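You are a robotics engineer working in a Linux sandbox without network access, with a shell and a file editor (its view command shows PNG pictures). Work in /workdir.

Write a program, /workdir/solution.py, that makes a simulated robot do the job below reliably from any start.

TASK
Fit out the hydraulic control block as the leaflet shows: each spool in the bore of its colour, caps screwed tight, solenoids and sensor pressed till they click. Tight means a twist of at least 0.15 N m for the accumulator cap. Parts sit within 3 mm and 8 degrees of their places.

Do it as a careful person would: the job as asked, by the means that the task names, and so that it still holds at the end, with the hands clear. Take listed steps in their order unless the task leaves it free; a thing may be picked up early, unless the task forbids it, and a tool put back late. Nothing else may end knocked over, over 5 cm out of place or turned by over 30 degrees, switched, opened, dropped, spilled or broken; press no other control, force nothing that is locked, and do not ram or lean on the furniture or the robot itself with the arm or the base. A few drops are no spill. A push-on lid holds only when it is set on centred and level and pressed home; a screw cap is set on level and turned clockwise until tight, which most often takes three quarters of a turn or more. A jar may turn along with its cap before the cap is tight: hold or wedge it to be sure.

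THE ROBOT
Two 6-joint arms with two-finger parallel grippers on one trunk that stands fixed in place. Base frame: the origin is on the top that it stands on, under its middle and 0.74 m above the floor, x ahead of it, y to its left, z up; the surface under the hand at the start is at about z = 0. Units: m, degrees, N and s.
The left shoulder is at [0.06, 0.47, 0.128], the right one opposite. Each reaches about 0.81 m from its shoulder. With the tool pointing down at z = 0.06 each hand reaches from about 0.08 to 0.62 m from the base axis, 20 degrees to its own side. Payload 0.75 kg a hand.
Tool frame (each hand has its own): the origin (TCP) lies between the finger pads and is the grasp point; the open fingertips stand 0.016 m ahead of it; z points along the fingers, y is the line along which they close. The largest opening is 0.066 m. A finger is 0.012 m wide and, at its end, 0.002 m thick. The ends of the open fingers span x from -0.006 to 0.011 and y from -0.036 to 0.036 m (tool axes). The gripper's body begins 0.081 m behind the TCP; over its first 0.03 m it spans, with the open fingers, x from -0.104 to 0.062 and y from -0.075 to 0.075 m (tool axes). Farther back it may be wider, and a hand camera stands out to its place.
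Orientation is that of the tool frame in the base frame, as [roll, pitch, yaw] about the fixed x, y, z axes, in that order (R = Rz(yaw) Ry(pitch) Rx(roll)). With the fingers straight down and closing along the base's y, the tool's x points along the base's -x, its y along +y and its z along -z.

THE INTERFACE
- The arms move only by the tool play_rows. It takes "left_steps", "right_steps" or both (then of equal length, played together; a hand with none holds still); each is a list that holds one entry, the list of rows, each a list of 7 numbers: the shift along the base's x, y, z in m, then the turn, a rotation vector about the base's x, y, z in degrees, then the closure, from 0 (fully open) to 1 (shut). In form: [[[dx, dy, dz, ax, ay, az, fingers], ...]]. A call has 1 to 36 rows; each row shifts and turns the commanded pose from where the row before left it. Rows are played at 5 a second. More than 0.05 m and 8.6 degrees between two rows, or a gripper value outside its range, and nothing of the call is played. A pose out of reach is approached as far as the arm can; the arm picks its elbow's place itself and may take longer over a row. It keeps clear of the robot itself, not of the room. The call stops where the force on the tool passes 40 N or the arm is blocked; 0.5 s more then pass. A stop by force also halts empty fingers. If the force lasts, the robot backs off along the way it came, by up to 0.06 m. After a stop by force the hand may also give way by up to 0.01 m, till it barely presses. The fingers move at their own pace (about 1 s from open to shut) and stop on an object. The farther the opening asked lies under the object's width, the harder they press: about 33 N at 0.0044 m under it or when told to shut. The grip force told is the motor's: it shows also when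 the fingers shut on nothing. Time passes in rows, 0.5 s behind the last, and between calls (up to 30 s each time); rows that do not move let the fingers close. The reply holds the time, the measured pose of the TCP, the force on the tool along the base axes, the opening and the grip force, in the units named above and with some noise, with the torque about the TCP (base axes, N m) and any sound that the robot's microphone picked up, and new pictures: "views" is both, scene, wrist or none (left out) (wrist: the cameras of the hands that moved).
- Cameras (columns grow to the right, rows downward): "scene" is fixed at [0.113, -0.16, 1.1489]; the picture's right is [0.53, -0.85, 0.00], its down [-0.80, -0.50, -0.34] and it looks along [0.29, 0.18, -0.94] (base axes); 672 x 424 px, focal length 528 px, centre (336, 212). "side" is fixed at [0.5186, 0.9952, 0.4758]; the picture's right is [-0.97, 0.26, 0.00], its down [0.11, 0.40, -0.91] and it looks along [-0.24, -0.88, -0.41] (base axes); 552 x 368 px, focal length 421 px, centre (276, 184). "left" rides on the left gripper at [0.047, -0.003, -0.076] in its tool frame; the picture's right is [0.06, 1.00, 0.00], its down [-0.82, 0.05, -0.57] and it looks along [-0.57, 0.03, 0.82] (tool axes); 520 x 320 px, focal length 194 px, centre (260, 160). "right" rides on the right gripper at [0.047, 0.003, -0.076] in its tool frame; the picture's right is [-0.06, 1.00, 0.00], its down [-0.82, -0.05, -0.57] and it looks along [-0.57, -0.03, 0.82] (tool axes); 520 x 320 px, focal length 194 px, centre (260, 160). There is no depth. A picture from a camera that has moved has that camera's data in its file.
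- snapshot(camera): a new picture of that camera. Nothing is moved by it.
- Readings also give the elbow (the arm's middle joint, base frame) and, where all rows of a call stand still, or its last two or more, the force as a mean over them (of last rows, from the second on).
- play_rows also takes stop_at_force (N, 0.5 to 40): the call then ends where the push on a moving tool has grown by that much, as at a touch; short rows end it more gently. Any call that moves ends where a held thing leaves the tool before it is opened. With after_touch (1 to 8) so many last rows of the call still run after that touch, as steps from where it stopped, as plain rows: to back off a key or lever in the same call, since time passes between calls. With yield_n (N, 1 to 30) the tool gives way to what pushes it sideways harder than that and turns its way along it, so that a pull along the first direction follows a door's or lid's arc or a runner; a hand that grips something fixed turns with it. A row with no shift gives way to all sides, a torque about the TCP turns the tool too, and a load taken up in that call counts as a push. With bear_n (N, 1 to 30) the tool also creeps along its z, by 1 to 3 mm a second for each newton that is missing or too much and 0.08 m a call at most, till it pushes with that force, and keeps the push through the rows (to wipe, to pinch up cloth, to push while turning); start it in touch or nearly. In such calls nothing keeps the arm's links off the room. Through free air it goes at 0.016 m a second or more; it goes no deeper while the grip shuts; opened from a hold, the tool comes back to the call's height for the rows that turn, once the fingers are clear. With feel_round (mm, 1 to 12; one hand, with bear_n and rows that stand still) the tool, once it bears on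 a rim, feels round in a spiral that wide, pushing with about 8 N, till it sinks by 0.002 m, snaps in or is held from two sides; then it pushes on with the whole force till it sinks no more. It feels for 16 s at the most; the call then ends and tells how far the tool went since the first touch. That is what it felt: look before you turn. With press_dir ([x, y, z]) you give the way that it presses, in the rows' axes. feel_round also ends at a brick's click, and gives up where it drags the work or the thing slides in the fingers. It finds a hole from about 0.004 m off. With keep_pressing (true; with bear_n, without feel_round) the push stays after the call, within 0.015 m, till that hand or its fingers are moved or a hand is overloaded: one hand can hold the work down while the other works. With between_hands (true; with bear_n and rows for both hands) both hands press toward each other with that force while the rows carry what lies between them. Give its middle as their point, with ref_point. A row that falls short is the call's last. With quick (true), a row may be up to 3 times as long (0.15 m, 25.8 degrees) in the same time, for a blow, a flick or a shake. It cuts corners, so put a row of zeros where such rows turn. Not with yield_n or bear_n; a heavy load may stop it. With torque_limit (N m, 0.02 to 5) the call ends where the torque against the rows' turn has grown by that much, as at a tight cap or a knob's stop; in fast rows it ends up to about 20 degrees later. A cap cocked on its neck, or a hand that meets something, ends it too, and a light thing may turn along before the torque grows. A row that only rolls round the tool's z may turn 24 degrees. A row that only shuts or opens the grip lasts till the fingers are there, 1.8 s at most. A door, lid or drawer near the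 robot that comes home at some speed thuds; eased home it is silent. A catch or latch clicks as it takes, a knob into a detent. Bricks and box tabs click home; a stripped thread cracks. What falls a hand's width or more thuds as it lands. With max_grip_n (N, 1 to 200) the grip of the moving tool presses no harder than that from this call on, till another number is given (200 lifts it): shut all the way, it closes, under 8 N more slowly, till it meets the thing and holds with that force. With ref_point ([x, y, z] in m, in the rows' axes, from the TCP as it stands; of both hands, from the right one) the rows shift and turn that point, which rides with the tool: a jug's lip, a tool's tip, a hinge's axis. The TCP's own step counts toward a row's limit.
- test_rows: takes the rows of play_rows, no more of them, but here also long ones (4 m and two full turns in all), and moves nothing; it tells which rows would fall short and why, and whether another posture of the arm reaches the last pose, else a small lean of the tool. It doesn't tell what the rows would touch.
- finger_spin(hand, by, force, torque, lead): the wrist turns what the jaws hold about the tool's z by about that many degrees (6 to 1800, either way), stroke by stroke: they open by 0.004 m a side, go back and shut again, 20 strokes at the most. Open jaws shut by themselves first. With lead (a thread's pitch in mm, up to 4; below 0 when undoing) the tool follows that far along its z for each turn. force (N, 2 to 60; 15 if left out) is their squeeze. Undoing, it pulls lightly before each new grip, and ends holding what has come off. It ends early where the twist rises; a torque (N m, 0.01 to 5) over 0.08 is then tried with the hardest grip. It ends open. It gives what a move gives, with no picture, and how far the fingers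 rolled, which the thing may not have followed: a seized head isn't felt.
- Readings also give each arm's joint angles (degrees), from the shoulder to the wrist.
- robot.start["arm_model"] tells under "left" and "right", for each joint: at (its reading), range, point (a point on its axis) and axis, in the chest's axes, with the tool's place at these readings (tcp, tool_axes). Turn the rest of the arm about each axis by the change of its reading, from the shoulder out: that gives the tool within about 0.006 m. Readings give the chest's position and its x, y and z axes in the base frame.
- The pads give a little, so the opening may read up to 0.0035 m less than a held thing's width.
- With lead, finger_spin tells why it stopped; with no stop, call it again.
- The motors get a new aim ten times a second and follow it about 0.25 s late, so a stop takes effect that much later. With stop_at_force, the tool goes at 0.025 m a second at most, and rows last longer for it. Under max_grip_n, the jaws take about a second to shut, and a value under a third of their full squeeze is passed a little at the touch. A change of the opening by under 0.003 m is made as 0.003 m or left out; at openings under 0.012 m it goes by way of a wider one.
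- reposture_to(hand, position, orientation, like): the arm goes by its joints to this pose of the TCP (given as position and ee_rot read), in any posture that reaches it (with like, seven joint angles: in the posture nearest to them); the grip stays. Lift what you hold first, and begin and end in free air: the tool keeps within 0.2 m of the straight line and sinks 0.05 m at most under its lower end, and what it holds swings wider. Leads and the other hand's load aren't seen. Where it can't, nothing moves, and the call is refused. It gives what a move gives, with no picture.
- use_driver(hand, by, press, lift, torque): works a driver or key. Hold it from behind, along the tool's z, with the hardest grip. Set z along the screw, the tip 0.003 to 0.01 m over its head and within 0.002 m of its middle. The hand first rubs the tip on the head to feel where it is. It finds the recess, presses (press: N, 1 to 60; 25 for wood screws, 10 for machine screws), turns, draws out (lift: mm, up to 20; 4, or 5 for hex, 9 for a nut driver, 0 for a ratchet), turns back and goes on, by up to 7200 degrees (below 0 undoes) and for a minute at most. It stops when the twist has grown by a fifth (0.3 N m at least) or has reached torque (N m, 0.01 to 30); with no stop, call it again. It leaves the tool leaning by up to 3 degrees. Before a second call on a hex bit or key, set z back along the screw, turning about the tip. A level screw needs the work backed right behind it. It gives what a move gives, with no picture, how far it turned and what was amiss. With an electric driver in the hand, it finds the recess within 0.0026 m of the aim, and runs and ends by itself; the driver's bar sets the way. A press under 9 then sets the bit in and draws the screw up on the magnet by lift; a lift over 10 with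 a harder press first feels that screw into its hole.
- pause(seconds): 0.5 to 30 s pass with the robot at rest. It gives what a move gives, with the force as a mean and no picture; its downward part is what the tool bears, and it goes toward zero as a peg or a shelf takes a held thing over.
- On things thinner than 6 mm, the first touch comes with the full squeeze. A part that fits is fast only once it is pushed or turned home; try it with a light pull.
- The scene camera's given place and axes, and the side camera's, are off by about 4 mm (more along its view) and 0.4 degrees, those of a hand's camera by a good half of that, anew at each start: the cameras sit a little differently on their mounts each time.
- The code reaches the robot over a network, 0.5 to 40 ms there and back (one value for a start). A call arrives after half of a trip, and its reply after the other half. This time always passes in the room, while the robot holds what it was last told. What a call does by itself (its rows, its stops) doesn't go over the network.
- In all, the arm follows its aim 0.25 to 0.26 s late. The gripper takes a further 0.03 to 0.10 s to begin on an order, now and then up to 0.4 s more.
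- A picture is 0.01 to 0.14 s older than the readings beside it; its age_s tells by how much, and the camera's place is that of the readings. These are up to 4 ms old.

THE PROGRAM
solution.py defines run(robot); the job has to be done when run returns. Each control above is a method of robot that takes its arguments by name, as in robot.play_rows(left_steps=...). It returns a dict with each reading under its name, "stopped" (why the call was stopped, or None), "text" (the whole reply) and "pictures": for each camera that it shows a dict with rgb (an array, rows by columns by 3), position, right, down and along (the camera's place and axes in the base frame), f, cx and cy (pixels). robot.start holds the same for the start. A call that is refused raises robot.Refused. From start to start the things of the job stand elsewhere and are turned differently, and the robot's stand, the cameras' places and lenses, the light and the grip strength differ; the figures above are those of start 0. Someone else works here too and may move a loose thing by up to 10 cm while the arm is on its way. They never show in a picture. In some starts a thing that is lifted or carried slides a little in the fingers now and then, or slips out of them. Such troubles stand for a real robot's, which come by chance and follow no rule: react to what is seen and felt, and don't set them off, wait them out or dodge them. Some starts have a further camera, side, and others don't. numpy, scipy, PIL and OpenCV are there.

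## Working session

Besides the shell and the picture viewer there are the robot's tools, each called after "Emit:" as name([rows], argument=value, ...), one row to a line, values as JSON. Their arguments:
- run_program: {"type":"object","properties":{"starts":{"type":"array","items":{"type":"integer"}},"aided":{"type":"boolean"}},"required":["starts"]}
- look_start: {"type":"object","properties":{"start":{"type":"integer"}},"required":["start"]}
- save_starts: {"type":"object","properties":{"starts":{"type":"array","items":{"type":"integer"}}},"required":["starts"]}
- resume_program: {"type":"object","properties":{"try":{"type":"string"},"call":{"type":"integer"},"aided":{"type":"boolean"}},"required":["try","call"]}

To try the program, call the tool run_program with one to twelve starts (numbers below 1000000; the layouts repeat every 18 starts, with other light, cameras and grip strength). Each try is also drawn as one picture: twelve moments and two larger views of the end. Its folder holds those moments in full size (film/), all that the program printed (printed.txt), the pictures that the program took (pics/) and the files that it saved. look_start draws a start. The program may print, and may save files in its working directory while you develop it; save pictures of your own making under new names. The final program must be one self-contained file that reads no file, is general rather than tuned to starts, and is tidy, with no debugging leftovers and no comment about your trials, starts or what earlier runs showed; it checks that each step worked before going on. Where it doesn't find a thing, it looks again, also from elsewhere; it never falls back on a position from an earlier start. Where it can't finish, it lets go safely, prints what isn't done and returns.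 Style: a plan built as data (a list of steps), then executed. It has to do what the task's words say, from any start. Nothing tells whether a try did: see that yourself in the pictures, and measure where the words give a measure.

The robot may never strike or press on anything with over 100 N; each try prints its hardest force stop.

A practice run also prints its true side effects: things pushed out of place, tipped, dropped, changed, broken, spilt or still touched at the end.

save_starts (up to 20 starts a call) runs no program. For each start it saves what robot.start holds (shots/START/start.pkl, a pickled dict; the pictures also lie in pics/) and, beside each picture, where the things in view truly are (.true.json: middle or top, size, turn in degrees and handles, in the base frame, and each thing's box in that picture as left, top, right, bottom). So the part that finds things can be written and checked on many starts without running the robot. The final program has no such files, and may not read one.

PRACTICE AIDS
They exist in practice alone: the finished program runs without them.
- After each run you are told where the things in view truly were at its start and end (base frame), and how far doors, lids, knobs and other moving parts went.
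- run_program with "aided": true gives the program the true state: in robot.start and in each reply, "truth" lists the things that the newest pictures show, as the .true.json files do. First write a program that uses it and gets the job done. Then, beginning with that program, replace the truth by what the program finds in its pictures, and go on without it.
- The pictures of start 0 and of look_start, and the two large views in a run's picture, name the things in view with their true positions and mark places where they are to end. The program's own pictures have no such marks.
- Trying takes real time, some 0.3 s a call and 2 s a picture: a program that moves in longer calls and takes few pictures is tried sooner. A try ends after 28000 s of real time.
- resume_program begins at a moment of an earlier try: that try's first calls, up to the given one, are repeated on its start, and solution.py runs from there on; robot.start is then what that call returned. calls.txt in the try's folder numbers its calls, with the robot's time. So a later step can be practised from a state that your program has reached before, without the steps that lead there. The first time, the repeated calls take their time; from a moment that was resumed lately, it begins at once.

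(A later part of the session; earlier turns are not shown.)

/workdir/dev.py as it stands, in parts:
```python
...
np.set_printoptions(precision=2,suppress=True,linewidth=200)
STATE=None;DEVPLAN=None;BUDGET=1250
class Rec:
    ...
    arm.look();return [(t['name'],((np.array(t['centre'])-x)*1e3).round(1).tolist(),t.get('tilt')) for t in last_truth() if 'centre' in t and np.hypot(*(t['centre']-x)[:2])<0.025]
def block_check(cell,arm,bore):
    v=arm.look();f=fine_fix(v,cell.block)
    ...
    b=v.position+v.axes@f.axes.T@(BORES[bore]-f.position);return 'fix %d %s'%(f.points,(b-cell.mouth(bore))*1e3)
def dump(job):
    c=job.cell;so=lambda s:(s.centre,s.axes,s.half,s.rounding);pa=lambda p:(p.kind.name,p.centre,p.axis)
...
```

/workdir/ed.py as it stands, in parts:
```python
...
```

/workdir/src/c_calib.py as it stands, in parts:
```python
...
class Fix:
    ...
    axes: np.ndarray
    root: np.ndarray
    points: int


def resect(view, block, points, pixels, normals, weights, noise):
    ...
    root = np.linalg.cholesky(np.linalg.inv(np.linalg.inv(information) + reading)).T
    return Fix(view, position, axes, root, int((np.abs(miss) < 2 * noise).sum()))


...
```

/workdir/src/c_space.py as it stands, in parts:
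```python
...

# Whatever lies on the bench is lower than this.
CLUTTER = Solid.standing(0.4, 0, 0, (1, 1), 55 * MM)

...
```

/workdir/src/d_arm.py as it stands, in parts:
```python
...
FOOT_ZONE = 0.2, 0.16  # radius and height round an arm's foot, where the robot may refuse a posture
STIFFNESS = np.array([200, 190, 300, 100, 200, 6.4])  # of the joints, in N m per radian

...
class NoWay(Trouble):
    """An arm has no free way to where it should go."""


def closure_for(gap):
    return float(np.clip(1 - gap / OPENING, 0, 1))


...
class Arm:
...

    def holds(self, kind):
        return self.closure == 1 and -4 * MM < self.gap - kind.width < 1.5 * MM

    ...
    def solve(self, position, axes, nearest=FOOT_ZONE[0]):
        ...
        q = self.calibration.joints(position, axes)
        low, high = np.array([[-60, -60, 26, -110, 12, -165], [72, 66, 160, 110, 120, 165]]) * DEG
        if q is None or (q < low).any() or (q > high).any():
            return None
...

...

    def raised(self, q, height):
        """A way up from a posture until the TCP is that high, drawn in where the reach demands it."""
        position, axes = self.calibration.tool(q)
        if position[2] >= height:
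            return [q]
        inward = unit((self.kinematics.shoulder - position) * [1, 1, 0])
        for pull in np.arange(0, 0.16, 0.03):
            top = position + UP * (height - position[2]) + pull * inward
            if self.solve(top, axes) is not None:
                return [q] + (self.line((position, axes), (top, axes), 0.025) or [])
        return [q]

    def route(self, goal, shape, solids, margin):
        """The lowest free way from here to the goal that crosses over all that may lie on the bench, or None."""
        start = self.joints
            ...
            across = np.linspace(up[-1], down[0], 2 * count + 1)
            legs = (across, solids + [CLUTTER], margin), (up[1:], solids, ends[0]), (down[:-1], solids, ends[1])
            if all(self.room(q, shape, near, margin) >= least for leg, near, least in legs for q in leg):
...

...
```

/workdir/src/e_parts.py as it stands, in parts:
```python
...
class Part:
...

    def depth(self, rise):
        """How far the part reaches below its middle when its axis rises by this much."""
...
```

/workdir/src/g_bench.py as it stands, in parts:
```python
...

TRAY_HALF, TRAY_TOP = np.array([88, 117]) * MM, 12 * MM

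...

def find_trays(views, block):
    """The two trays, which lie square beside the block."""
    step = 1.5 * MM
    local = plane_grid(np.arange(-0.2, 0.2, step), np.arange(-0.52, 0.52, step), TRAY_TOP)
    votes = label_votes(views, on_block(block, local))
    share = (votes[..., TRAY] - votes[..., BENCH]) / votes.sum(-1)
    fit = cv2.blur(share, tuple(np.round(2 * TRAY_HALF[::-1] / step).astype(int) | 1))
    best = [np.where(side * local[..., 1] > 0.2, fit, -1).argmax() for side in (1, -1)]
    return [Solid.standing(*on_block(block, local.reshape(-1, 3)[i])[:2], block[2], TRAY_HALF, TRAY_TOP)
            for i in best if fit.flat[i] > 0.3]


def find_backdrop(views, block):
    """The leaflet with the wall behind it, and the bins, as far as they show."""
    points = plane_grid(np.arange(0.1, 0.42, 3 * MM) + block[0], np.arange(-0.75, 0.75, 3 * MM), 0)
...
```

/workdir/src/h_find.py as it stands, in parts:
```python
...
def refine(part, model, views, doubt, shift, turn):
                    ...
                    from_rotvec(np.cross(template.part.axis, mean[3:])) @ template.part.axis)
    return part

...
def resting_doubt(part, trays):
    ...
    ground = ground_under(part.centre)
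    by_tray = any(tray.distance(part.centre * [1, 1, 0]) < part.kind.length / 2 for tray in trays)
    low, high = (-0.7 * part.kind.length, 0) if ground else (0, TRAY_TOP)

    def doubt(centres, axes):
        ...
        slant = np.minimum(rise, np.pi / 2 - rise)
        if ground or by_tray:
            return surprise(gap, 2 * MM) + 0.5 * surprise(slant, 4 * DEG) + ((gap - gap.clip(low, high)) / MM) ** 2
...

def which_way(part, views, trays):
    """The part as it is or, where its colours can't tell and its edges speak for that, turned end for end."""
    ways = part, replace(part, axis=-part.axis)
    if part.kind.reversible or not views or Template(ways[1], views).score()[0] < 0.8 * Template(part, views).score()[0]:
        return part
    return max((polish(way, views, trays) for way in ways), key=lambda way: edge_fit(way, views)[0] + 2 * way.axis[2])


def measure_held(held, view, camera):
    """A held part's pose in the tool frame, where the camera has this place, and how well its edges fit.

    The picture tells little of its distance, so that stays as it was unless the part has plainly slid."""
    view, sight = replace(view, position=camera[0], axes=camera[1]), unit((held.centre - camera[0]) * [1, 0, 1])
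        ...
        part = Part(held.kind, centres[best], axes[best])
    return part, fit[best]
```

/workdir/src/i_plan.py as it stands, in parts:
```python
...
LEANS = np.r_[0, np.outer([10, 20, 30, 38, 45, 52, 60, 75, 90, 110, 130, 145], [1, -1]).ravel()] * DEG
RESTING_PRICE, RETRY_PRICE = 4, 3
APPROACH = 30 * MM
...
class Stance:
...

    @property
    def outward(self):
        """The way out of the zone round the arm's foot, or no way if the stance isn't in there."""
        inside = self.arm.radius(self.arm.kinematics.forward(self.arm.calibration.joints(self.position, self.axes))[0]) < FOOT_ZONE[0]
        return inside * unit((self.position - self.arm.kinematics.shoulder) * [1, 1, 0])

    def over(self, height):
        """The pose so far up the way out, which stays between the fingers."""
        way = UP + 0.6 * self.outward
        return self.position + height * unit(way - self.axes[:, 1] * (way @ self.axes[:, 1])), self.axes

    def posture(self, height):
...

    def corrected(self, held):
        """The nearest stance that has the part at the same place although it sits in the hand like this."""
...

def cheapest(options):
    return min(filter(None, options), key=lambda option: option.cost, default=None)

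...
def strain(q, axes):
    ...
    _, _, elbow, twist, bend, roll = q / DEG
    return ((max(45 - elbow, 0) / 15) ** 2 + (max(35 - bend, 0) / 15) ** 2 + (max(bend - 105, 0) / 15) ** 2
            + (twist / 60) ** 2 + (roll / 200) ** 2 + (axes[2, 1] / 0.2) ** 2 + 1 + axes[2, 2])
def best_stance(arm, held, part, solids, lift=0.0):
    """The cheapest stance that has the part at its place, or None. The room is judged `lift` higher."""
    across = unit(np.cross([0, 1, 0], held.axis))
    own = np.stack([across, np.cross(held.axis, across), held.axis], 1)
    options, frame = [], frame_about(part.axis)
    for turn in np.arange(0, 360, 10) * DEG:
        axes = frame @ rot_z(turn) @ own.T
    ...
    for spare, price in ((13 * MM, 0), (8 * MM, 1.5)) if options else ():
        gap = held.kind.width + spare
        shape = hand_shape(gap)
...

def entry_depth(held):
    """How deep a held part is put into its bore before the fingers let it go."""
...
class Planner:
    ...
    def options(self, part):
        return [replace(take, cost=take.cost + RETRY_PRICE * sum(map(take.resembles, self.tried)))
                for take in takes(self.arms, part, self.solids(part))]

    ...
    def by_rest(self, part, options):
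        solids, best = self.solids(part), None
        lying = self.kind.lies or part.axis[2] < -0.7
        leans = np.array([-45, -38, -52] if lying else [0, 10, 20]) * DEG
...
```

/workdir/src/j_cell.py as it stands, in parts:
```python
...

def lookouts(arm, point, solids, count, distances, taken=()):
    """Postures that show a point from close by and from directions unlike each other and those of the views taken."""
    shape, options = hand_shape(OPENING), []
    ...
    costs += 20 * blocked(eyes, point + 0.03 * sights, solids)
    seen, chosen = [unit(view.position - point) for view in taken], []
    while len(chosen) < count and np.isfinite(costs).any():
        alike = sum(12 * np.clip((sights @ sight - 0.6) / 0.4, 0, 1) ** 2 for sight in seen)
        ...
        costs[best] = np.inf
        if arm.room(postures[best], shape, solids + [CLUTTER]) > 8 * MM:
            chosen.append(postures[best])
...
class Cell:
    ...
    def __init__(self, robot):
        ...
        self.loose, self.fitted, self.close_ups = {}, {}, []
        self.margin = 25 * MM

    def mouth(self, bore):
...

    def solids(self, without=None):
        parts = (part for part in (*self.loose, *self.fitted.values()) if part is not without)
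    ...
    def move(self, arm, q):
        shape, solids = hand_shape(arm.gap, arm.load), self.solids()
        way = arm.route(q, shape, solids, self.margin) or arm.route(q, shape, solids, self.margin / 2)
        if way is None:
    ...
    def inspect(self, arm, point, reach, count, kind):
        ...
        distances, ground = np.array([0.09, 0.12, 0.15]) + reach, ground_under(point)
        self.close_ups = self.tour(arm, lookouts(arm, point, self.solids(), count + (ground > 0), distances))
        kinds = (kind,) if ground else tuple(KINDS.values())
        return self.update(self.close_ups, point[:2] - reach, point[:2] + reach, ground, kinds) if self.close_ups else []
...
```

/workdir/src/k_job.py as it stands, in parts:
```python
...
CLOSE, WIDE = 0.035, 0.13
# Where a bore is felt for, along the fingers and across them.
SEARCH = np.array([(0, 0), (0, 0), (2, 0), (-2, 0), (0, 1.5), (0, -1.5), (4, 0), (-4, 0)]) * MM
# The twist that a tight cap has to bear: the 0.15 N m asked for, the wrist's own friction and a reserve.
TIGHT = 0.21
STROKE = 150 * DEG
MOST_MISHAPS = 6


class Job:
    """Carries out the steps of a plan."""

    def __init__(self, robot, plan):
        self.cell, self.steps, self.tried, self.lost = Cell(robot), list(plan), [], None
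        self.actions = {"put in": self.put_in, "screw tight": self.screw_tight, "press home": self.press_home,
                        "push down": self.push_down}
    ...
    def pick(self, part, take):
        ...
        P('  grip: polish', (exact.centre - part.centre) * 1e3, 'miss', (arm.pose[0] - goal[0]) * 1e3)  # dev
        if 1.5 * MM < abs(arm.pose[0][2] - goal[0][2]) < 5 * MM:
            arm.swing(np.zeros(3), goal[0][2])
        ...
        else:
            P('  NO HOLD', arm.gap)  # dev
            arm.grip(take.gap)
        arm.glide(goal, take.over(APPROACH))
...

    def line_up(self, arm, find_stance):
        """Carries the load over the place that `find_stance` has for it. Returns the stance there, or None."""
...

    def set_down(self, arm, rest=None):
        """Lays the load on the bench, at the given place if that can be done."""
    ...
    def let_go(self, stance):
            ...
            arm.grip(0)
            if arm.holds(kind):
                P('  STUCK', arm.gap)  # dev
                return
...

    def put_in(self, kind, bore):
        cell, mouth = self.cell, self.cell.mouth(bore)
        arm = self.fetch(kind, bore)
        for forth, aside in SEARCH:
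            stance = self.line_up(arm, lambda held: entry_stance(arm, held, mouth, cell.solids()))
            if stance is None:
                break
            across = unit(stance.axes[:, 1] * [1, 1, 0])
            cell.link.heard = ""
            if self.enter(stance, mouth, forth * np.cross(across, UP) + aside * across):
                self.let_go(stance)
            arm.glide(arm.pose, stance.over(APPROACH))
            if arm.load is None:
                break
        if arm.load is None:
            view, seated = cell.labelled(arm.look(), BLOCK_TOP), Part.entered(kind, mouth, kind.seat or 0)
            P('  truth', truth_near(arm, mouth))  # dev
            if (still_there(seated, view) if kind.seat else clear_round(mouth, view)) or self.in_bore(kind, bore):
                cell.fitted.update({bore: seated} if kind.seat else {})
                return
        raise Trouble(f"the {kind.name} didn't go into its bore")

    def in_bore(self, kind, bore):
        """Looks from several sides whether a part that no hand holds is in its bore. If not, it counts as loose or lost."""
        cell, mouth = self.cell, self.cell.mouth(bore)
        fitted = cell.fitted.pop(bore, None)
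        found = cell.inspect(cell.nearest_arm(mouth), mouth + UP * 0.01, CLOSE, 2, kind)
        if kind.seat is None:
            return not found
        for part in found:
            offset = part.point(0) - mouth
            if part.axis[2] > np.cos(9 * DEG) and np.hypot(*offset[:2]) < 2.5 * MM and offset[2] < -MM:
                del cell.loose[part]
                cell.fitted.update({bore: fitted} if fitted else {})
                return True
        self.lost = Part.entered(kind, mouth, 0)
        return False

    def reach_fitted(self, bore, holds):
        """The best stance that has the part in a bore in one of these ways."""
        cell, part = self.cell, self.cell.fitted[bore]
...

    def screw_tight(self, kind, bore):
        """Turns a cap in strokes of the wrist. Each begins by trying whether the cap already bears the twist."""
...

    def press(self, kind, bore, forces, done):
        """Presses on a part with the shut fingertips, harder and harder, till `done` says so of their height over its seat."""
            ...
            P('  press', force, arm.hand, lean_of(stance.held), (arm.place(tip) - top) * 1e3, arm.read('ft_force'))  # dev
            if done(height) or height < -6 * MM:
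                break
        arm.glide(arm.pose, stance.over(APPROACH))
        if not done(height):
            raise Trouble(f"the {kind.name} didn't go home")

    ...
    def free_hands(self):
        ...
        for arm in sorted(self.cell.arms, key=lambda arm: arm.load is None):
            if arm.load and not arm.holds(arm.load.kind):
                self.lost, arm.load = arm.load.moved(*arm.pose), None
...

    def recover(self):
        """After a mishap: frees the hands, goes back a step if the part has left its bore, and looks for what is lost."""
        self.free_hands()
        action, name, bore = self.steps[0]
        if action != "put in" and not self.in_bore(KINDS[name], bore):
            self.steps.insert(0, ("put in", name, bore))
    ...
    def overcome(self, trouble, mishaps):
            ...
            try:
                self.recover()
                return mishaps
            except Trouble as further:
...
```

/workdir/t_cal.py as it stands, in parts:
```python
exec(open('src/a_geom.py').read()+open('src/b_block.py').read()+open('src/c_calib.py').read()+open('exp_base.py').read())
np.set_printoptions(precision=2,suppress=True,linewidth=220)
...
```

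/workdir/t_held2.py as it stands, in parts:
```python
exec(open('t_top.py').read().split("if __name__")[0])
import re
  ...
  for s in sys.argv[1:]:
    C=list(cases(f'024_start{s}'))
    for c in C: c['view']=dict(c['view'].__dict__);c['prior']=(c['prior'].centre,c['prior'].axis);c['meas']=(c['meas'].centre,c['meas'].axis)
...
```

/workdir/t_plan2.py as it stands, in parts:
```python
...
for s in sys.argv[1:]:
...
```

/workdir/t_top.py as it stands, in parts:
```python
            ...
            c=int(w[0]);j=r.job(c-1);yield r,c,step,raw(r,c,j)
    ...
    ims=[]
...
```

```bash
cd /workdir && cat > /tmp/e.py <<'EOF'
from ed import *
edit('src/c_calib.py',("    root: np.ndarray\n    points: int\n","    root: np.ndarray\n"),
 ("return Fix(view, position, axes, root, int((np.abs(miss) < 2 * noise).sum()))","return Fix(view, position, axes, root)"))
edit('src/d_arm.py',
 ('''    """An arm has no free way to where it should go."""
''','''    """An arm has no free way to where it should go."""


class Missing(Trouble):
    """The fingers don't meet a part in the bore where it should be."""
'''),
 ('''    def holds(self, kind):
        return self.closure == 1 and -4 * MM < self.gap - kind.width < 1.5 * MM''',
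  '''    def holds(self, held):
        return self.closure == 1 and -4 * MM < self.gap - held.span < 1.5 * MM'''),
 (between('src/d_arm.py','    def raised(','    def route('),
  '''    def raised(self, q, height):
        """A way up from a posture until the TCP is that high: straight if it can be, or else by the shoulder alone."""
        position, axes = self.calibration.tool(q)
        if position[2] >= height:
            return [q]
        top = position + UP * (height - position[2]), axes
        if self.solve(*top) is not None:
            return [q] + (self.line((position, axes), top, 0.025) or [])
        end = self.swung(q, np.zeros(3), height)[0]
        return [q] + ramp(q, end, 2.5 * DEG) * bool(self.radius(position) > FOOT_ZONE[0] and end[1] > LOWEST[1])

'''),
 ('''    def route(self, goal, shape, solids, margin):
        """The lowest free way from here to the goal that crosses over all that may lie on the bench, or None."""''',
  '''    def route(self, goal, shape, solids, clutter, margin):
        """The lowest free way from here to the goal that crosses over the clutter, or None."""'''),
 ("(across, solids + [CLUTTER], margin)","(across, solids + clutter, margin)"),
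 ('''        low, high = np.array([[-60, -60, 26, -110, 12, -165], [72, 66, 160, 110, 120, 165]]) * DEG
        if q is None or (q < low).any() or (q > high).any():''','''        if q is None or (q < LOWEST).any() or (q > HIGHEST).any():'''),
 ('''STIFFNESS = ''','''LOWEST, HIGHEST = np.array([[-60, -60, 26, -110, 12, -165], [72, 66, 160, 110, 120, 165]]) * DEG  # easy joint angles
STIFFNESS = '''))
edit('src/e_parts.py',
 ('''    def depth(self, rise):''','''    @property
    def endwise(self):
        """Whether a part that is given in the tool frame is held by its ends."""
        return abs(self.axis[1]) > 0.7

    @property
    def span(self):
        """The width between the fingertips of a part that is given in the tool frame."""
        return self.kind.length if self.endwise else self.kind.width

    def depth(self, rise):'''))
edit('src/g_bench.py',
 ("TRAY_HALF, TRAY_TOP = np.array([88, 117]) * MM, 12 * MM","TRAY_HALF = np.array([88, 116]) * MM\nTRAY_TOPS = {1: 12 * MM, -1: 17 * MM}  # to the left and to the right of the block"),
 (between('src/g_bench.py','def find_trays(','def find_backdrop('),
 '''def find_trays(views, block):
    """The two trays, which lie square beside the block."""
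    step, trays = 1.5 * MM, []
    for side, top in TRAY_TOPS.items():
        points = on_block(block, plane_grid(np.arange(-0.2, 0.2, step), side * np.arange(0.1, 0.52, step), top))
        votes = label_votes(views, points)
        share = (votes[..., TRAY] - votes[..., BENCH]) / votes.sum(-1)
        fit = cv2.blur(share, tuple(np.round(2 * TRAY_HALF[::-1] / step).astype(int) | 1))
        if fit.max() > 0.3:
            trays.append(Solid.standing(*points.reshape(-1, 3)[fit.argmax(), :2], block[2], TRAY_HALF, top))
    return trays


'''))
edit('src/h_find.py',
 ('''    by_tray = any(tray.distance(part.centre * [1, 1, 0]) < part.kind.length / 2 for tray in trays)
    low, high = (-0.7 * part.kind.length, 0) if ground else (0, TRAY_TOP)
''','''    tops = [2 * tray.half[2] for tray in trays if tray.distance(part.centre * [1, 1, 0]) < part.kind.length / 2]
    low, high = (-0.7 * part.kind.length, 0) if ground else (0, max(tops, default=0))
'''),
 ("if ground or by_tray:","if ground or tops:"),
 (between('src/h_find.py','def which_way(','def measure_held('),
 '''def which_way(part, views, trays):
    """The part as it is or turned end for end, by its colours or, where these can't tell, by its edges."""
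    if part.kind.reversible or not views:
        return part
    ways = part, refine(replace(part, axis=-part.axis), Template, views, resting_doubt(part, trays), 3 * MM, 4 * DEG)
    fits = [Template(way, views).score()[0] for way in ways]
    if min(fits) < 0.85 * max(fits):
        return ways[np.argmax(fits)]
    return max((polish(way, views, trays) for way in ways), key=lambda way: edge_fit(way, views)[0] + 2 * way.axis[2])


'''),
 ('''    """A held part's pose in the tool frame, where the camera has this place, and how well its edges fit.
''','''    """A held part's pose in the tool frame, where the camera has this place.
'''),
 ("    return part, fit[best]","    return part"))
edit('src/i_plan.py',
 ("RESTING_PRICE, RETRY_PRICE = 4, 3","RESTING_PRICE, RETRY_PRICE, ENDWISE_PRICE = 4, 3, 2"),
 (between('src/i_plan.py','    def corrected(','\ndef cheapest('),''),
 ('''    across = unit(np.cross([0, 1, 0], held.axis))
    own = np.stack([across, np.cross(held.axis, across), held.axis], 1)
    options, frame = [], frame_about(part.axis)
''','''    options, frame, own = [], frame_about(part.axis), frame_about(held.axis)
'''),
 ("gap = held.kind.width + spare","gap = held.span + spare"),
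 ('''def entry_depth(held):''','''def end_takes(arms, part, solids):
    """The stances that take a lying part by its ends, to get it out of a narrow place."""
    holds = [Part(part.kind, PAD - 3.5 * MM * UP, np.array([0.0, side, 0])) for side in (-1, 1)]
    options = (best_stance(arm, held, part, solids) for arm in arms for held in holds)
    return [replace(take, cost=take.cost + ENDWISE_PRICE) for take in options if take]


def entry_depth(held):'''),
 ('''        return [replace(take, cost=take.cost + RETRY_PRICE * sum(map(take.resembles, self.tried)))
                for take in takes(self.arms, part, self.solids(part))]''',
  '''        solids = self.solids(part)
        return [replace(take, cost=take.cost + RETRY_PRICE * sum(map(take.resembles, self.tried)))
                for take in takes(self.arms, part, solids) + end_takes(self.arms, part, solids)]'''),
 ("lying = self.kind.lies or part.axis[2] < -0.7","lying = self.kind.lies or part.axis[2] < -0.7 or all(take.held.endwise for take in options)"),
 ("(max(45 - elbow, 0) / 15)","(max(50 - elbow, 0) / 15)"))
edit('src/j_cell.py',
 ('''def lookouts(arm, point, solids, count, distances, taken=()):
    """Postures that show a point from close by and from directions unlike each other and those of the views taken."""''',
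  '''def lookouts(arm, point, solids, clutter, count, distances):
    """Postures that show a point from close by and from unlike directions."""'''),
 ("    seen, chosen = [unit(view.position - point) for view in taken], []\n","    seen, chosen = [], []\n"),
 ("shape, solids + [CLUTTER]) > 8 * MM","shape, solids + clutter) > 8 * MM"),
 ("        self.margin = 25 * MM\n","        self.margin, self.clutter = 25 * MM, [CLUTTER]\n"),
 ("way = arm.route(q, shape, solids, self.margin) or arm.route(q, shape, solids, self.margin / 2)",
  "way = arm.route(q, shape, solids, self.clutter, self.margin) or arm.route(q, shape, solids, self.clutter, self.margin / 2)"),
 ('''        self.close_ups = self.tour(arm, lookouts(arm, point, self.solids(), count + (ground > 0), distances))
''','''        self.clutter = [CLUTTER, Solid.standing(*self.block, BLOCK_HALF, ground + CLUTTER_HEIGHT)]
        self.close_ups = self.tour(arm, lookouts(arm, point, self.solids(), self.clutter, count + (ground > 0), distances))
        self.clutter = [CLUTTER]
'''))
edit('src/c_space.py',('''# Whatever lies on the bench is lower than this.
CLUTTER = Solid.standing(0.4, 0, 0, (1, 1), 55 * MM)''','''# Whatever lies on the bench or on the block is lower than this.
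CLUTTER_HEIGHT = 55 * MM
CLUTTER = Solid.standing(0.4, 0, 0, (1, 1), CLUTTER_HEIGHT)'''))
K='src/k_job.py'
edit(K,
 (between(K,'# Where a bore is felt for','# The twist'),
  '''# Where a bore is felt for, along the fingers and across them. The load is measured anew for each return to the middle.
SEARCH = np.array([(0, 0), (0, 0), (-1.5, 0), (1.5, 0), (0, 1.5), (0, -1.5),
                   (0, 0), (-2, 1.2), (2, -1.2), (-2, -1.2), (2, 1.2), (-4, 0), (4, 0)]) * MM
'''),
 ("TIGHT = 0.21\nSTROKE = 150 * DEG\n","TIGHT = 0.21\n# The most twist that a cap shows while it runs free.\nRUNNING = 0.14\nSTROKE = 265 * DEG\n"),
 (between(K,'        if 1.5 * MM < abs(arm.pose[0][2]','        else:\n            P(\'  NO HOLD'),
  '''        miss = (arm.pose[0] - goal[0]) * UP
        if 1.5 * MM < abs(miss[2]) < 5 * MM:
            arm.glide(arm.pose, (goal[0] - miss * 0.6, goal[1]))
            P('   miss', (arm.pose[0] - goal[0]) * 1e3)  # dev
        held = exact.seen_from(*arm.pose)
        if arm.pose[0][2] - goal[0][2] < 3 * MM:
            arm.grip(0)
        if arm.holds(take.held):
            del cell.loose[part]
            axis = take.held.axis if take.held.endwise else held.axis * np.sign(held.axis @ take.held.axis) * [1, 0, 1]
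            arm.load = Part(part.kind, held.centre * [1, 0, 1], unit(axis))
'''),
 (between(K,'    def line_up(','    def set_down('),
  '''    def seen_load(self, arm):
        """The load as the hand camera shows it."""
        if not arm.holds(arm.load):
            raise Trouble(f"the {arm.load.kind.name} has left the hand")
        if arm.load.endwise:
            return arm.load
        seen = measure_held(arm.load, arm.look(), arm.calibration.camera(np.zeros(3), np.eye(3)))
        P('  held', arm.load.centre * 1e3, lean_of(arm.load), '->', seen.centre * 1e3, lean_of(seen), truth_in_hand(arm, seen))  # dev
        return seen

    def line_up(self, arm, find_stance, doubted=False):
        """Carries the load over the place that `find_stance` has for it. Returns the stance there, or None.

        A load that may have slid in the fingers is first measured over the plain bench, where its edges show best."""
        if doubted:
            P('  doubted')  # dev
            self.cell.park(arm)
            arm.load = self.seen_load(arm)
        stance = find_stance(arm.load)
        if stance is not None:
            self.cell.travel(arm, stance.posture(APPROACH))
            slide = np.linalg.norm(self.seen_load(arm).rims() - arm.load.rims(), axis=1).max()
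            if slide > 2.5 * MM and not doubted:
                return self.line_up(arm, find_stance, True)
        return stance

'''),
 ("            if arm.holds(kind):\n                P('  STUCK'","            if arm.holds(stance.held):\n                P('  STUCK'"),
 (between(K,'    def put_in(','    def reach_fitted('),
  '''    def put_in(self, kind, bore):
        cell, mouth = self.cell, self.cell.mouth(bore)
        arm = self.fetch(kind, bore)
        for number, (forth, aside) in enumerate(SEARCH):
            doubted = number > 0 and not (forth or aside)
            stance = self.line_up(arm, lambda held: entry_stance(arm, held, mouth, cell.solids()), doubted)
            if stance is None:
                break
            across = unit(stance.axes[:, 1] * [1, 1, 0])
            cell.link.heard = ""
            P('  enter', forth * 1e3, aside * 1e3)  # dev
            if self.enter(stance, mouth, forth * np.cross(across, UP) + aside * across):
                self.let_go(stance)
            arm.glide(arm.pose, stance.over(APPROACH))
            if arm.load is None:
                cell.fitted.update({bore: Part.entered(kind, mouth, kind.seat)} if kind.seat else {})
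                clear = clear_round(mouth, cell.labelled(arm.look(), BLOCK_TOP))
                P('  truth', clear, truth_near(arm, mouth))  # dev
                if clear or self.in_bore(kind, bore):
                    return
                break
        raise Trouble(f"the {kind.name} didn't go into its bore")

    def in_bore(self, kind, bore, missed=False):
        """Looks from several sides for a part that should be in its bore, and tells whether it is.

        One that lies astray counts as loose. One that doesn't show is lost if the fingers have missed it, too."""
        cell, mouth = self.cell, self.cell.mouth(bore)
        fitted = cell.fitted.pop(bore, None)
        found = cell.inspect(cell.nearest_arm(mouth), mouth + UP * 0.01, CLOSE, 2, kind)
        inside = not found and not missed
        for part in found if fitted else ():
            offset = part.point(0) - mouth
            if part.axis[2] > np.cos(9 * DEG) and np.hypot(*offset[:2]) < 2.5 * MM and offset[2] < -MM:
                del cell.loose[part]
                inside = True
        if not inside:
            self.lost = Part.entered(kind, mouth, 0)
        elif fitted:
            cell.fitted[bore] = fitted
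        return inside

'''),
 (between(K,'    def screw_tight(','    def press(self'),
  '''    def twists(self, arm):
        """The twists that a held cap shows while the wrist turns on in small steps, till it has twice borne enough."""
        start, twists = arm.joints, []
        while len(twists) < 8 and np.sum(np.array(twists) > TIGHT) < 2:
            arm.follow([arm.rolled(start, (len(twists) + 1) * 3 * DEG - STROKE / 2)])
            twists.append(arm.twist)
        P('    twist', np.array(twists))  # dev
        return np.array(twists)

    def screw_tight(self, kind, bore):
        """Turns a cap in long strokes of the wrist till it resists, and then tries with a new grip whether it is tight."""
        stance = self.reach_fitted(bore, [Part(kind, (PAD[2] + kind.seat + 5 * MM - kind.length / 2) * UP, -UP)])
        arm, resists = stance.arm, False
        low, raised, high = (arm.rolled(stance.posture(height), -STROKE / 2) for height in (0, 6 * MM, APPROACH))
        arm.grip(stance.gap)
        self.cell.travel(arm, high)
        for _ in range(12):
            arm.glide(arm.pose, arm.calibration.tool(low))
            arm.grip(0)
            P('  stroke', (arm.pose[0] - stance.position) * 1e3, arm.gap)  # dev
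            if not arm.holds(stance.held):
                raise Missing("the cap isn't where the fingers shut")
            if resists:
                twists = self.twists(arm)
                if np.sum(twists > TIGHT) >= 2:
                    arm.grip(stance.gap)
                    arm.glide(arm.pose, (stance.over(APPROACH)[0], arm.pose[1]))
                    P('  truth', truth_near(arm, self.cell.mouth(bore)))  # dev
                    return
                resists = twists.max() > RUNNING
            else:
                stroke = arm.leading(ramp(arm.joints, arm.rolled(arm.joints, STROKE / 2), 7.9 * DEG))[:-2]
                resists = not arm.play(arm.rows(stroke), torque_limit=0.17) or arm.twist > RUNNING
                P('    rolled to %.0f' % (arm.joints[5] * arm.kinematics.signs[5] / DEG), (arm.pose[0] - stance.position) * 1e3, arm.gap, arm.twist)  # dev
            arm.grip(stance.gap)
            arm.follow(ramp(arm.joints, raised, 7.5 * DEG))
        raise Trouble("the cap doesn't get tight")

'''),
 ('''            if done(height) or height < -6 * MM:
                break
        arm.glide(arm.pose, stance.over(APPROACH))
        if not done(height):
''','''            if done(height) or height < -5 * MM:
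                break
        arm.glide(arm.pose, stance.over(APPROACH))
        if not done(height) and height < -5 * MM:
            raise Missing(f"the {kind.name} isn't under the fingertips")
        if not done(height):
'''),
 ("if arm.load and not arm.holds(arm.load.kind):","if arm.load and not arm.holds(arm.load):"),
 ("    def recover(self):","    def recover(self, trouble):"),
 ("not self.in_bore(KINDS[name], bore):","not self.in_bore(KINDS[name], bore, isinstance(trouble, Missing)):"),
 ("                self.recover()\n","                self.recover(trouble)\n"))
edit('dev.py',("BUDGET=1250","BUDGET=1700"),(between('dev.py','def block_check','def dump'),''))
EOF
python3 /tmp/e.py 2>&1 || (cp /tmp/e.py e_tmp.py && python3 e_tmp.py; rm e_tmp.py); python3 lint.py
```

```text
unused global _
2158 lines, longest 136
```

```bash
cd /workdir && cat > e_tmp.py <<'EOF'
from ed import *
K='src/k_job.py'
edit(K,
 (between(K,'    def in_bore(','    def reach_fitted('),
  '''    def in_bore(self, kind, bore, missed=False):
        """Looks from several sides for a part that should be in its bore, and tells whether it is.

        One that lies astray counts as loose. One that doesn't show is lost if the fingers have missed it, too."""
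        cell, mouth = self.cell, self.cell.mouth(bore)
        cell.fitted.pop(bore, None)
        found = cell.inspect(cell.nearest_arm(mouth), mouth + UP * 0.01, CLOSE, 2, kind)
        inside, self.released = not found and not missed, False
        for part in found if kind.seat else ():
            offset = part.point(0) - mouth
            if part.axis[2] > np.cos(9 * DEG) and np.hypot(*offset[:2]) < 2.5 * MM and offset[2] < -MM:
                del cell.loose[part]
                inside = True
        if inside:
            cell.fit(kind, bore)
        else:
            self.lost = Part.entered(kind, mouth, 0)
        return inside

'''),
 ("                cell.fitted.update({bore: Part.entered(kind, mouth, kind.seat)} if kind.seat else {})\n","                cell.fit(kind, bore)\n"),
 ("            arm.grip(stance.gap)\n        arm.load = None\n","            arm.grip(stance.gap)\n        arm.load, self.released = None, True\n"),
 ("        self.cell, self.steps, self.tried, self.lost = Cell(robot), list(plan), [], None\n",
  "        self.cell, self.steps = Cell(robot), list(plan)\n        self.tried, self.lost, self.released = [], None, False\n"),
 ('''        if action != "put in" and not self.in_bore(KINDS[name], bore, isinstance(trouble, Missing)):
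            self.steps.insert(0, ("put in", name, bore))
''','''        if action == "put in":
            if self.released and self.in_bore(KINDS[name], bore):
                del self.steps[0]
        elif not self.in_bore(KINDS[name], bore, isinstance(trouble, Missing)):
            self.steps.insert(0, ("put in", name, bore))
'''),
 ('''        """After a mishap: frees the hands, goes back a step if the part has left its bore, and looks for what is lost."""''',
  '''        """After a mishap: frees the hands, sees whether the step's part is in its bore, and looks for what is lost."""'''),
 ("                action, name, bore = self.steps[0]\n                self.actions","                (action, name, bore), self.released = self.steps[0], False\n                self.actions"),
 ('''    """Carries out the steps of a plan."""
''','''    """Carries out the steps of a plan.

    For the step in hand, `tried` holds the stances that a part was taken in, `released` whether it was let go in its
    bore, and `lost` where it was last known to be if it has gone astray."""
'''))
edit('src/j_cell.py',('''    def solids(self, without=None):''','''    def fit(self, kind, bore):
        """Notes a part that has gone into its bore, if it stays in sight."""
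        if kind.seat:
            self.fitted[bore] = Part.entered(kind, self.mouth(bore), kind.seat)

    def solids(self, without=None):'''))
EOF
python3 e_tmp.py; python3 lint.py; grep -n "Missing" src/*.py | head -3
cat > t_clear.py <<'EOF'
exec(open('t_top.py').read().split("if __name__")[0])
ims=[]
for s in sys.argv[1:]:
    o=[]
    for r,c,step,v in releases(f'024_start{s}'):
        k=KINDS[step[1]]
        if not k.seat: continue
        cell=v.job.cell;m=cell.mouth(step[2]);F=dict(cell.fitted);F.pop(step[2],None)
        v1=replace(v,labels=v.labels.copy());hide_all_but_top(v1,cell.block,F.values());st=still_there(Part.entered(k,m,k.seat),v1)
        F[step[2]]=Part.entered(k,m,k.seat);hide_all_but_top(v,cell.block,F.values())
        spots = plane_grid(*(np.arange(-0.03, 0.03, MM) + middle for middle in m[:2]), BLOCK_TOP)
        n=(sample(v.labels, v.project(spots), cv2.INTER_NEAREST, cv2.BORDER_CONSTANT) > BENCH).sum()
        e=edge_fit(F[step[2]],[v],1.5*MM,np.arange(0,5.1,1)*MM)
        o.append('%s:%d%s/e%.0f'%(k.name[:3],n,'+' if st else '-',e[0]))
        if n>=100: ims.append(np.vstack([zoom(v,[],m,110,0.05),zoom(lab(v),[],m,110,0.05)]))
    print(s,' '.join(o))
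if ims: mont(ims,12)
EOF
python3 t_clear.py 0 2 8 9 10 11 12 13 14 15 16 17
```

```text
unused global _
2170 lines, longest 136
src/d_arm.py:19:class Missing(Trouble):
src/k_job.py:305:                raise Missing("the cap isn't where the fingers shut")
src/k_job.py:340:            raise Missing(f"the {kind.name} isn't under the fingertips")
0 cap:0+/e35 cap:0+/e27 sol:0+/e38 sol:0+/e48 sol:0+/e36 sol:0+/e42 str:0-/e29
2 cap:0+/e32 cap:0+/e27 sol:0+/e39 sol:0+/e38 sol:0+/e40 sol:0+/e41 str:0-/e44
8 cap:0+/e29 cap:0+/e24 sol:0+/e36 sol:0+/e35 sol:0+/e38 sol:0+/e42 str:0-/e45
9 cap:0+/e22 cap:0+/e34 sol:0+/e36 sol:0+/e45 sol:0+/e41 sol:0+/e39 str:0-/e42
10 cap:0+/e29 cap:0+/e26 sol:0+/e37 sol:0+/e38 sol:0+/e37 sol:0+/e34 sol:0+/e40 str:0+/e43 sen:0+/e40
11 cap:0+/e40 cap:0+/e29 sol:0+/e47 sol:0+/e46 sol:0+/e46 sol:0+/e42 str:0-/e58
12 cap:70+/e36 cap:0+/e41 sol:0+/e37 sol:0+/e40 sol:0+/e42 sol:0+/e46 str:0-/e43
13 cap:0+/e42 cap:0+/e39 sol:0+/e37 sol:0+/e36 sol:0+/e38 sol:0+/e40 str:0-/e44
14 cap:0+/e21 cap:0+/e39 sol:0+/e37 sol:0+/e38 sol:0+/e39
15 cap:0+/e31 cap:0+/e36 sol:0+/e44 sol:0+/e39 sol:0+/e41 sol:0+/e40 str:128-/e43
16 cap:0+/e39 cap:0+/e27 sol:0+/e44 sol:0+/e39 sol:0+/e40 sol:0+/e43 str:0-/e38
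17 cap:0+/e22 cap:0+/e30 sol:0+/e37 sol:0+/e40 sol:0+/e35 sol:0+/e53 str:0-/e44
```

```bash
cd /workdir && cat par.sh; sed -i 's/022_start{s}/{sys.argv[1]}_start{s}/; s/for s in sys.argv\[1:\]/for s in sys.argv[2:]/' t_plan2.py && cat > t_way.py <<'EOF'
exec(open('rl.py').read())
r=Run('024_start17');j=r.job(828);sn=r.snaps(815,828);print(sn)
V=[r.view(c,j) for c in sn[-2:]]
l=[l for l in open(r.dir+'/out.txt') if l.split()[0]=='828'];print(l)
import re
c=np.array([float(x) for x in re.findall(r'solenoid \[([^\]]*)\]',l[0])[0].split()])*MM
F=find_parts(V,c[:2]-0.045,c[:2]+0.045,0,j.cell.trays,KINDS.values())
for p,s in F: print(p.kind.name,p.centre*1e3,p.axis,s)
mont(pairs(V,[p for p,s in F],size=240,r=0.05),4)
EOF
python3 t_way.py; (python3 t_find2.py 024 0 2 8 9 10 11 > o1.txt 2>&1 & python3 t_find2.py 024 12 13 14 15 16 17 > o2.txt 2>&1; wait; cat o1.txt o2.txt | cut -c1-420)
```

```text
#!/bin/bash
# par.sh script "args1" "args2"
export OMP_NUM_THREADS=1 OPENBLAS_NUM_THREADS=1
python3 $1 $2 > o1.txt 2>&1 & python3 $1 $3 > o2.txt 2>&1; wait; cat o1.txt o2.txt
[816, 820, 826, 828]
0 30s missing {} extra {'valve spring': 1}
     cap [513.  16.] z1.0 s0.69; straine [ 469. -400.] z1.0 s0.73; cap [ 520. -221.] z1.0 s0.68; piston [138. 285.] z1.0 s0.73; piston [251. 511.] z1.0 s0.71; solenoi [ 480. -140.] z0.0 s0.49; valve s [430. 516.] z1.0 s0.87; valve s [617. 271.] z1.0 s0.82; valve s [270. 144.] z1.0 s0.82; valve s [191. 186.] z1.0 s0.78; valve s [370. 303.] z-0.0 s0.28
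2 26s missing {} extra {'strainer': 1, 'valve spring': 5}
     cap [ 122. -344.] z1.0 s0.84; cap [ 460. -281.] z1.0 s0.66; straine [ 412. -206.] z1.0 s0.71; piston [146. -15.] z1.0 s0.72; piston [344.  99.] z1.0 s0.69; valve s [210. -37.] z1.0 s0.87; valve s [433. 278.] z1.0 s0.83; valve s [474. 113.] z1.0 s0.80; valve s [ 77. 235.] z1.0 s0.79; valve s [322. 258.] z-0.0 s0.36; valve s [399. 345.] z0.0 s0.30; straine [535.  64.] z-0.0 s0.35; valve s [320. 202.] z-0.3 s0.30; 
8 25s missing {} extra {}
     cap [ 518. -186.] z1.0 s0.71; straine [214.  69.] z1.0 s0.75; cap [ 245. -226.] z1.0 s0.63; piston [266. -29.] z1.0 s0.76; piston [482.  15.] z1.0 s0.68
9 22s missing {} extra {'strainer': 1}
     cap [ 318. -187.] z1.0 s0.70; cap [ 489. -290.] z1.0 s0.68; piston [189. -26.] z1.0 s0.73; piston [ 81. 157.] z1.0 s0.73; straine [ 272. -505.] z1.0 s0.69; straine [539. 142.] z0.0 s0.50
10 19s missing {} extra {'strainer': 1}
     cap [401.  78.] z1.0 s0.75; cap [ 111. -130.] z1.0 s0.66; straine [426.  28.] z1.0 s0.68; piston [411. 374.] z1.0 s0.74; piston [178. 237.] z1.0 s0.73; solenoi [503. -77.] z0.0 s0.48; solenoi [ 216. -303.] z0.0 s0.48; straine [ 615. -492.] z-0.0 s0.41
11 26s missing {} extra {'valve spring': 3}
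     cap [200. -38.] z1.0 s0.73; cap [ 403. -432.] z1.0 s0.69; straine [ 571. -218.] z1.0 s0.67; piston [509. 372.] z1.0 s0.68; piston [557. 329.] z1.0 s0.67; valve s [510. 109.] z1.0 s0.86; valve s [319. 495.] z1.0 s0.84; valve s [242. 455.] z1.0 s0.81; valve s [117. 287.] z1.0 s0.78; valve s [604. -14.] z0.0 s0.49; valve s [606. 102.] z-0.0 s0.30; valve s [596. -34.] z0.0 s0.30
12 28s missing {} extra {'cap': 1, 'strainer': 1, 'valve spring': 2}
     cap [  98. -222.] z1.0 s0.73; cap [ 479. -425.] z1.0 s0.70; straine [455. -68.] z1.0 s0.71; piston [126.  90.] z1.0 s0.73; piston [479. 302.] z1.0 s0.66; valve s [82. 18.] z1.0 s0.86; valve s [431.  87.] z1.0 s0.86; valve s [442. 390.] z1.0 s0.84; valve s [217. 392.] z1.0 s0.83; cap [ 561. -484.] z-0.0 s0.33; valve s [ 379. -245.] z0.8 s0.28; valve s [ 383. -304.] z0.2 s0.26; straine [ 526. -199.] z0.0 s0.31
13 24s missing {} extra {'cap': 2, 'strainer': 2}
     cap [219. -32.] z1.0 s0.75; cap [ 500. -123.] z1.0 s0.71; straine [ 527. -327.] z1.0 s0.68; piston [488. 227.] z1.0 s0.72; piston [298. 562.] z1.0 s0.72; solenoi [ 442. -320.] z-0.2 s0.37; straine [ 717. -530.] z0.0 s0.60; cap [ 61. 325.] z1.0 s0.35; straine [  7. 311.] z-0.0 s0.30; cap [  62. -360.] z1.0 s0.40
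14 25s missing {} extra {'strainer': 1}
     cap [ 385. -495.] z1.0 s0.74; cap [ 133. -299.] z1.0 s0.72; straine [ 443. -152.] z1.0 s0.68; piston [79. 76.] z1.0 s0.72; piston [465.  -1.] z1.0 s0.68; solenoi [ 302. -484.] z0.0 s0.50; straine [ 563. -496.] z-0.0 s0.38
15 22s missing {} extra {'cap': 1}
     cap [166. -49.] z1.0 s0.80; cap [ 216. -107.] z1.0 s0.75; straine [ 439. -152.] z1.0 s0.74; piston [471. 318.] z1.0 s0.70; piston [493.  37.] z1.0 s0.65; cap [ 564. -487.] z-0.0 s0.66
16 21s missing {} extra {'cap': 1, 'valve spring': 1}
     cap [ 501. -323.] z1.0 s0.67; cap [ 221. -141.] z1.0 s0.67; straine [ 253. -225.] z1.0 s0.71; piston [197. -25.] z1.0 s0.72; piston [526.  53.] z1.0 s0.66; valve s [504. 150.] z1.0 s0.85; valve s [479. -93.] z1.0 s0.88; valve s [101.  21.] z1.0 s0.81; valve s [166.  88.] z1.0 s0.82; cap [ 606. -567.] z0.0 s0.35; valve s [365.  98.] z-0.0 s0.26
17 21s missing {} extra {'valve spring': 2}
     cap [169. -38.] z1.0 s0.74; cap [ 160. -124.] z1.0 s0.72; piston [178. 278.] z1.0 s0.73; straine [ 225. -184.] z1.0 s0.67; piston [560. 231.] z1.0 s0.63; solenoi [ 363. -141.] z0.0 s0.48; valve s [282. 135.] z1.0 s0.84; valve s [548.  -3.] z1.0 s0.72; valve s [402. 517.] z1.0 s0.75; valve s [509.  68.] z1.0 s0.73; valve s [ 430. -193.] z0.6 s0.27; valve s [600. -28.] z-0.0 s0.36Traceback (most recent call last):
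  File "/workdir/t_way.py", line 4, in <module>
    l=[l for l in open(r.dir+'/out.txt') if l.split()[0]=='828'];print(l)
                                            ~~~~~~~~~^^^
IndexError: list index out of range
```

View /workdir/v/a.png

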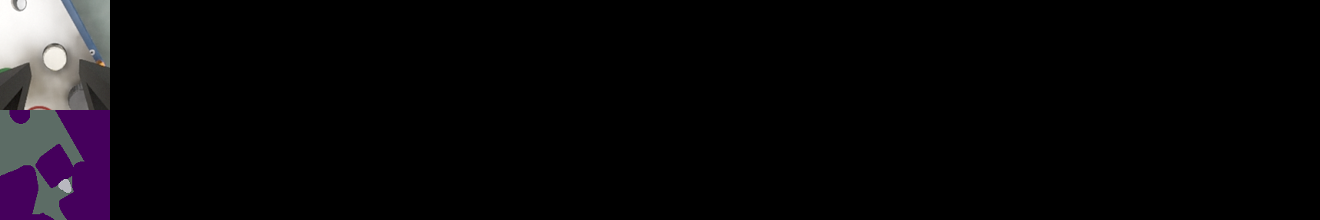

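```bash
cd /workdir && sed -i "s/if l.split()\[0\]=='828'/if l.split()[:1]==['828']/" t_way.py && python3 t_way.py; ./par.sh t_plan2.py "024 14" "024 12" | cut -c1-900
```

```text
[816, 820, 826, 828]
[' 828    found solenoid [ 474. -352.   15.] z-0.09 s0.52\n', " 828   plan ('right', 'solenoid', array([ 474., -352.,   15.]), -60.0, np.float64(12.7), None)\n"]
solenoid [ 473.47 -356.59   13.63] [-0.24 -0.97 -0.  ] 0.5241234675368025
14
   acc:l-10/0d10 acc:r-30/1d9 pis:l-20/2d7 pis:l-30/7>r-10/0d8 cap:r-20/1d2 cap:r-20/0d2 val:l-20/1d9 val:r-10/1d10 val:l-20/4d9 val:l-10/5>r-10/0d10 red:l-10/1d11 gre:r-30/2d11 blu:l-20/4d11 gol:l-10/5>r-20/0d11 sol:r-60/7(10s)d7 sol:r110/8>l-45/4d7 sol:r-90/7>r-52/3d7 sol:r-180/16>r-52/2d7 str:r-10/0d11 sen:r-180/12>r-45/4d13 asks 90
   45s
12
   acc:l-10/0d10 acc:r-20/1d10 pis:l-10/0d8 pis:l20/5>r-10/0d8 cap:r-20/1d2 cap:r-20/0d2 val:l-10/1d10 val:l-20/2d9 val:l-20/4d9 val:r45/7d7 red:l-20/1d11 gre:l-20/2d11 blu:r-10/1d11 gol:r-20/1d11 sol:r-45/4d7 sol:r-60/4d7 sol:r-45/5d7 sol:r-30/7d7 str:r-10/1d11 sen:r-75/11(6s)>r-45/4d13 asks 52
   29s
```

View /workdir/v/a.png

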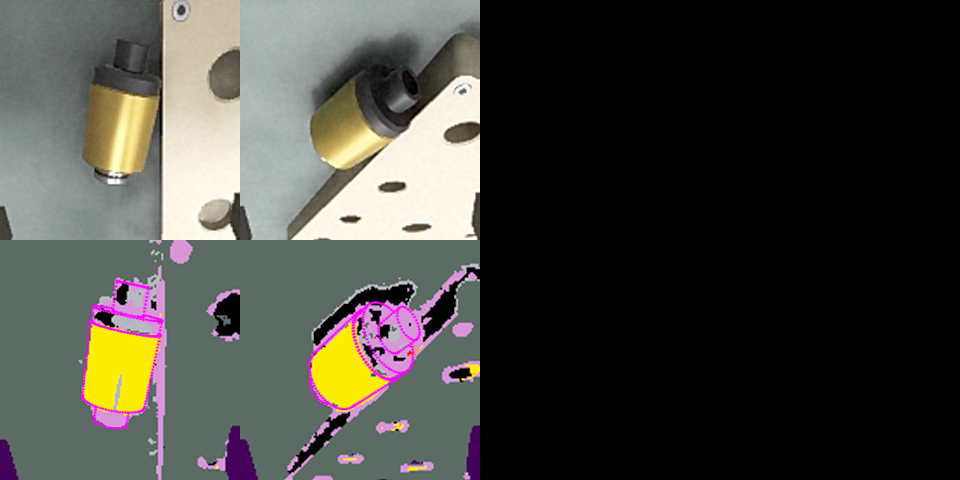

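```bash
cd /workdir && python3 build.py
```

```text
(no output)
```

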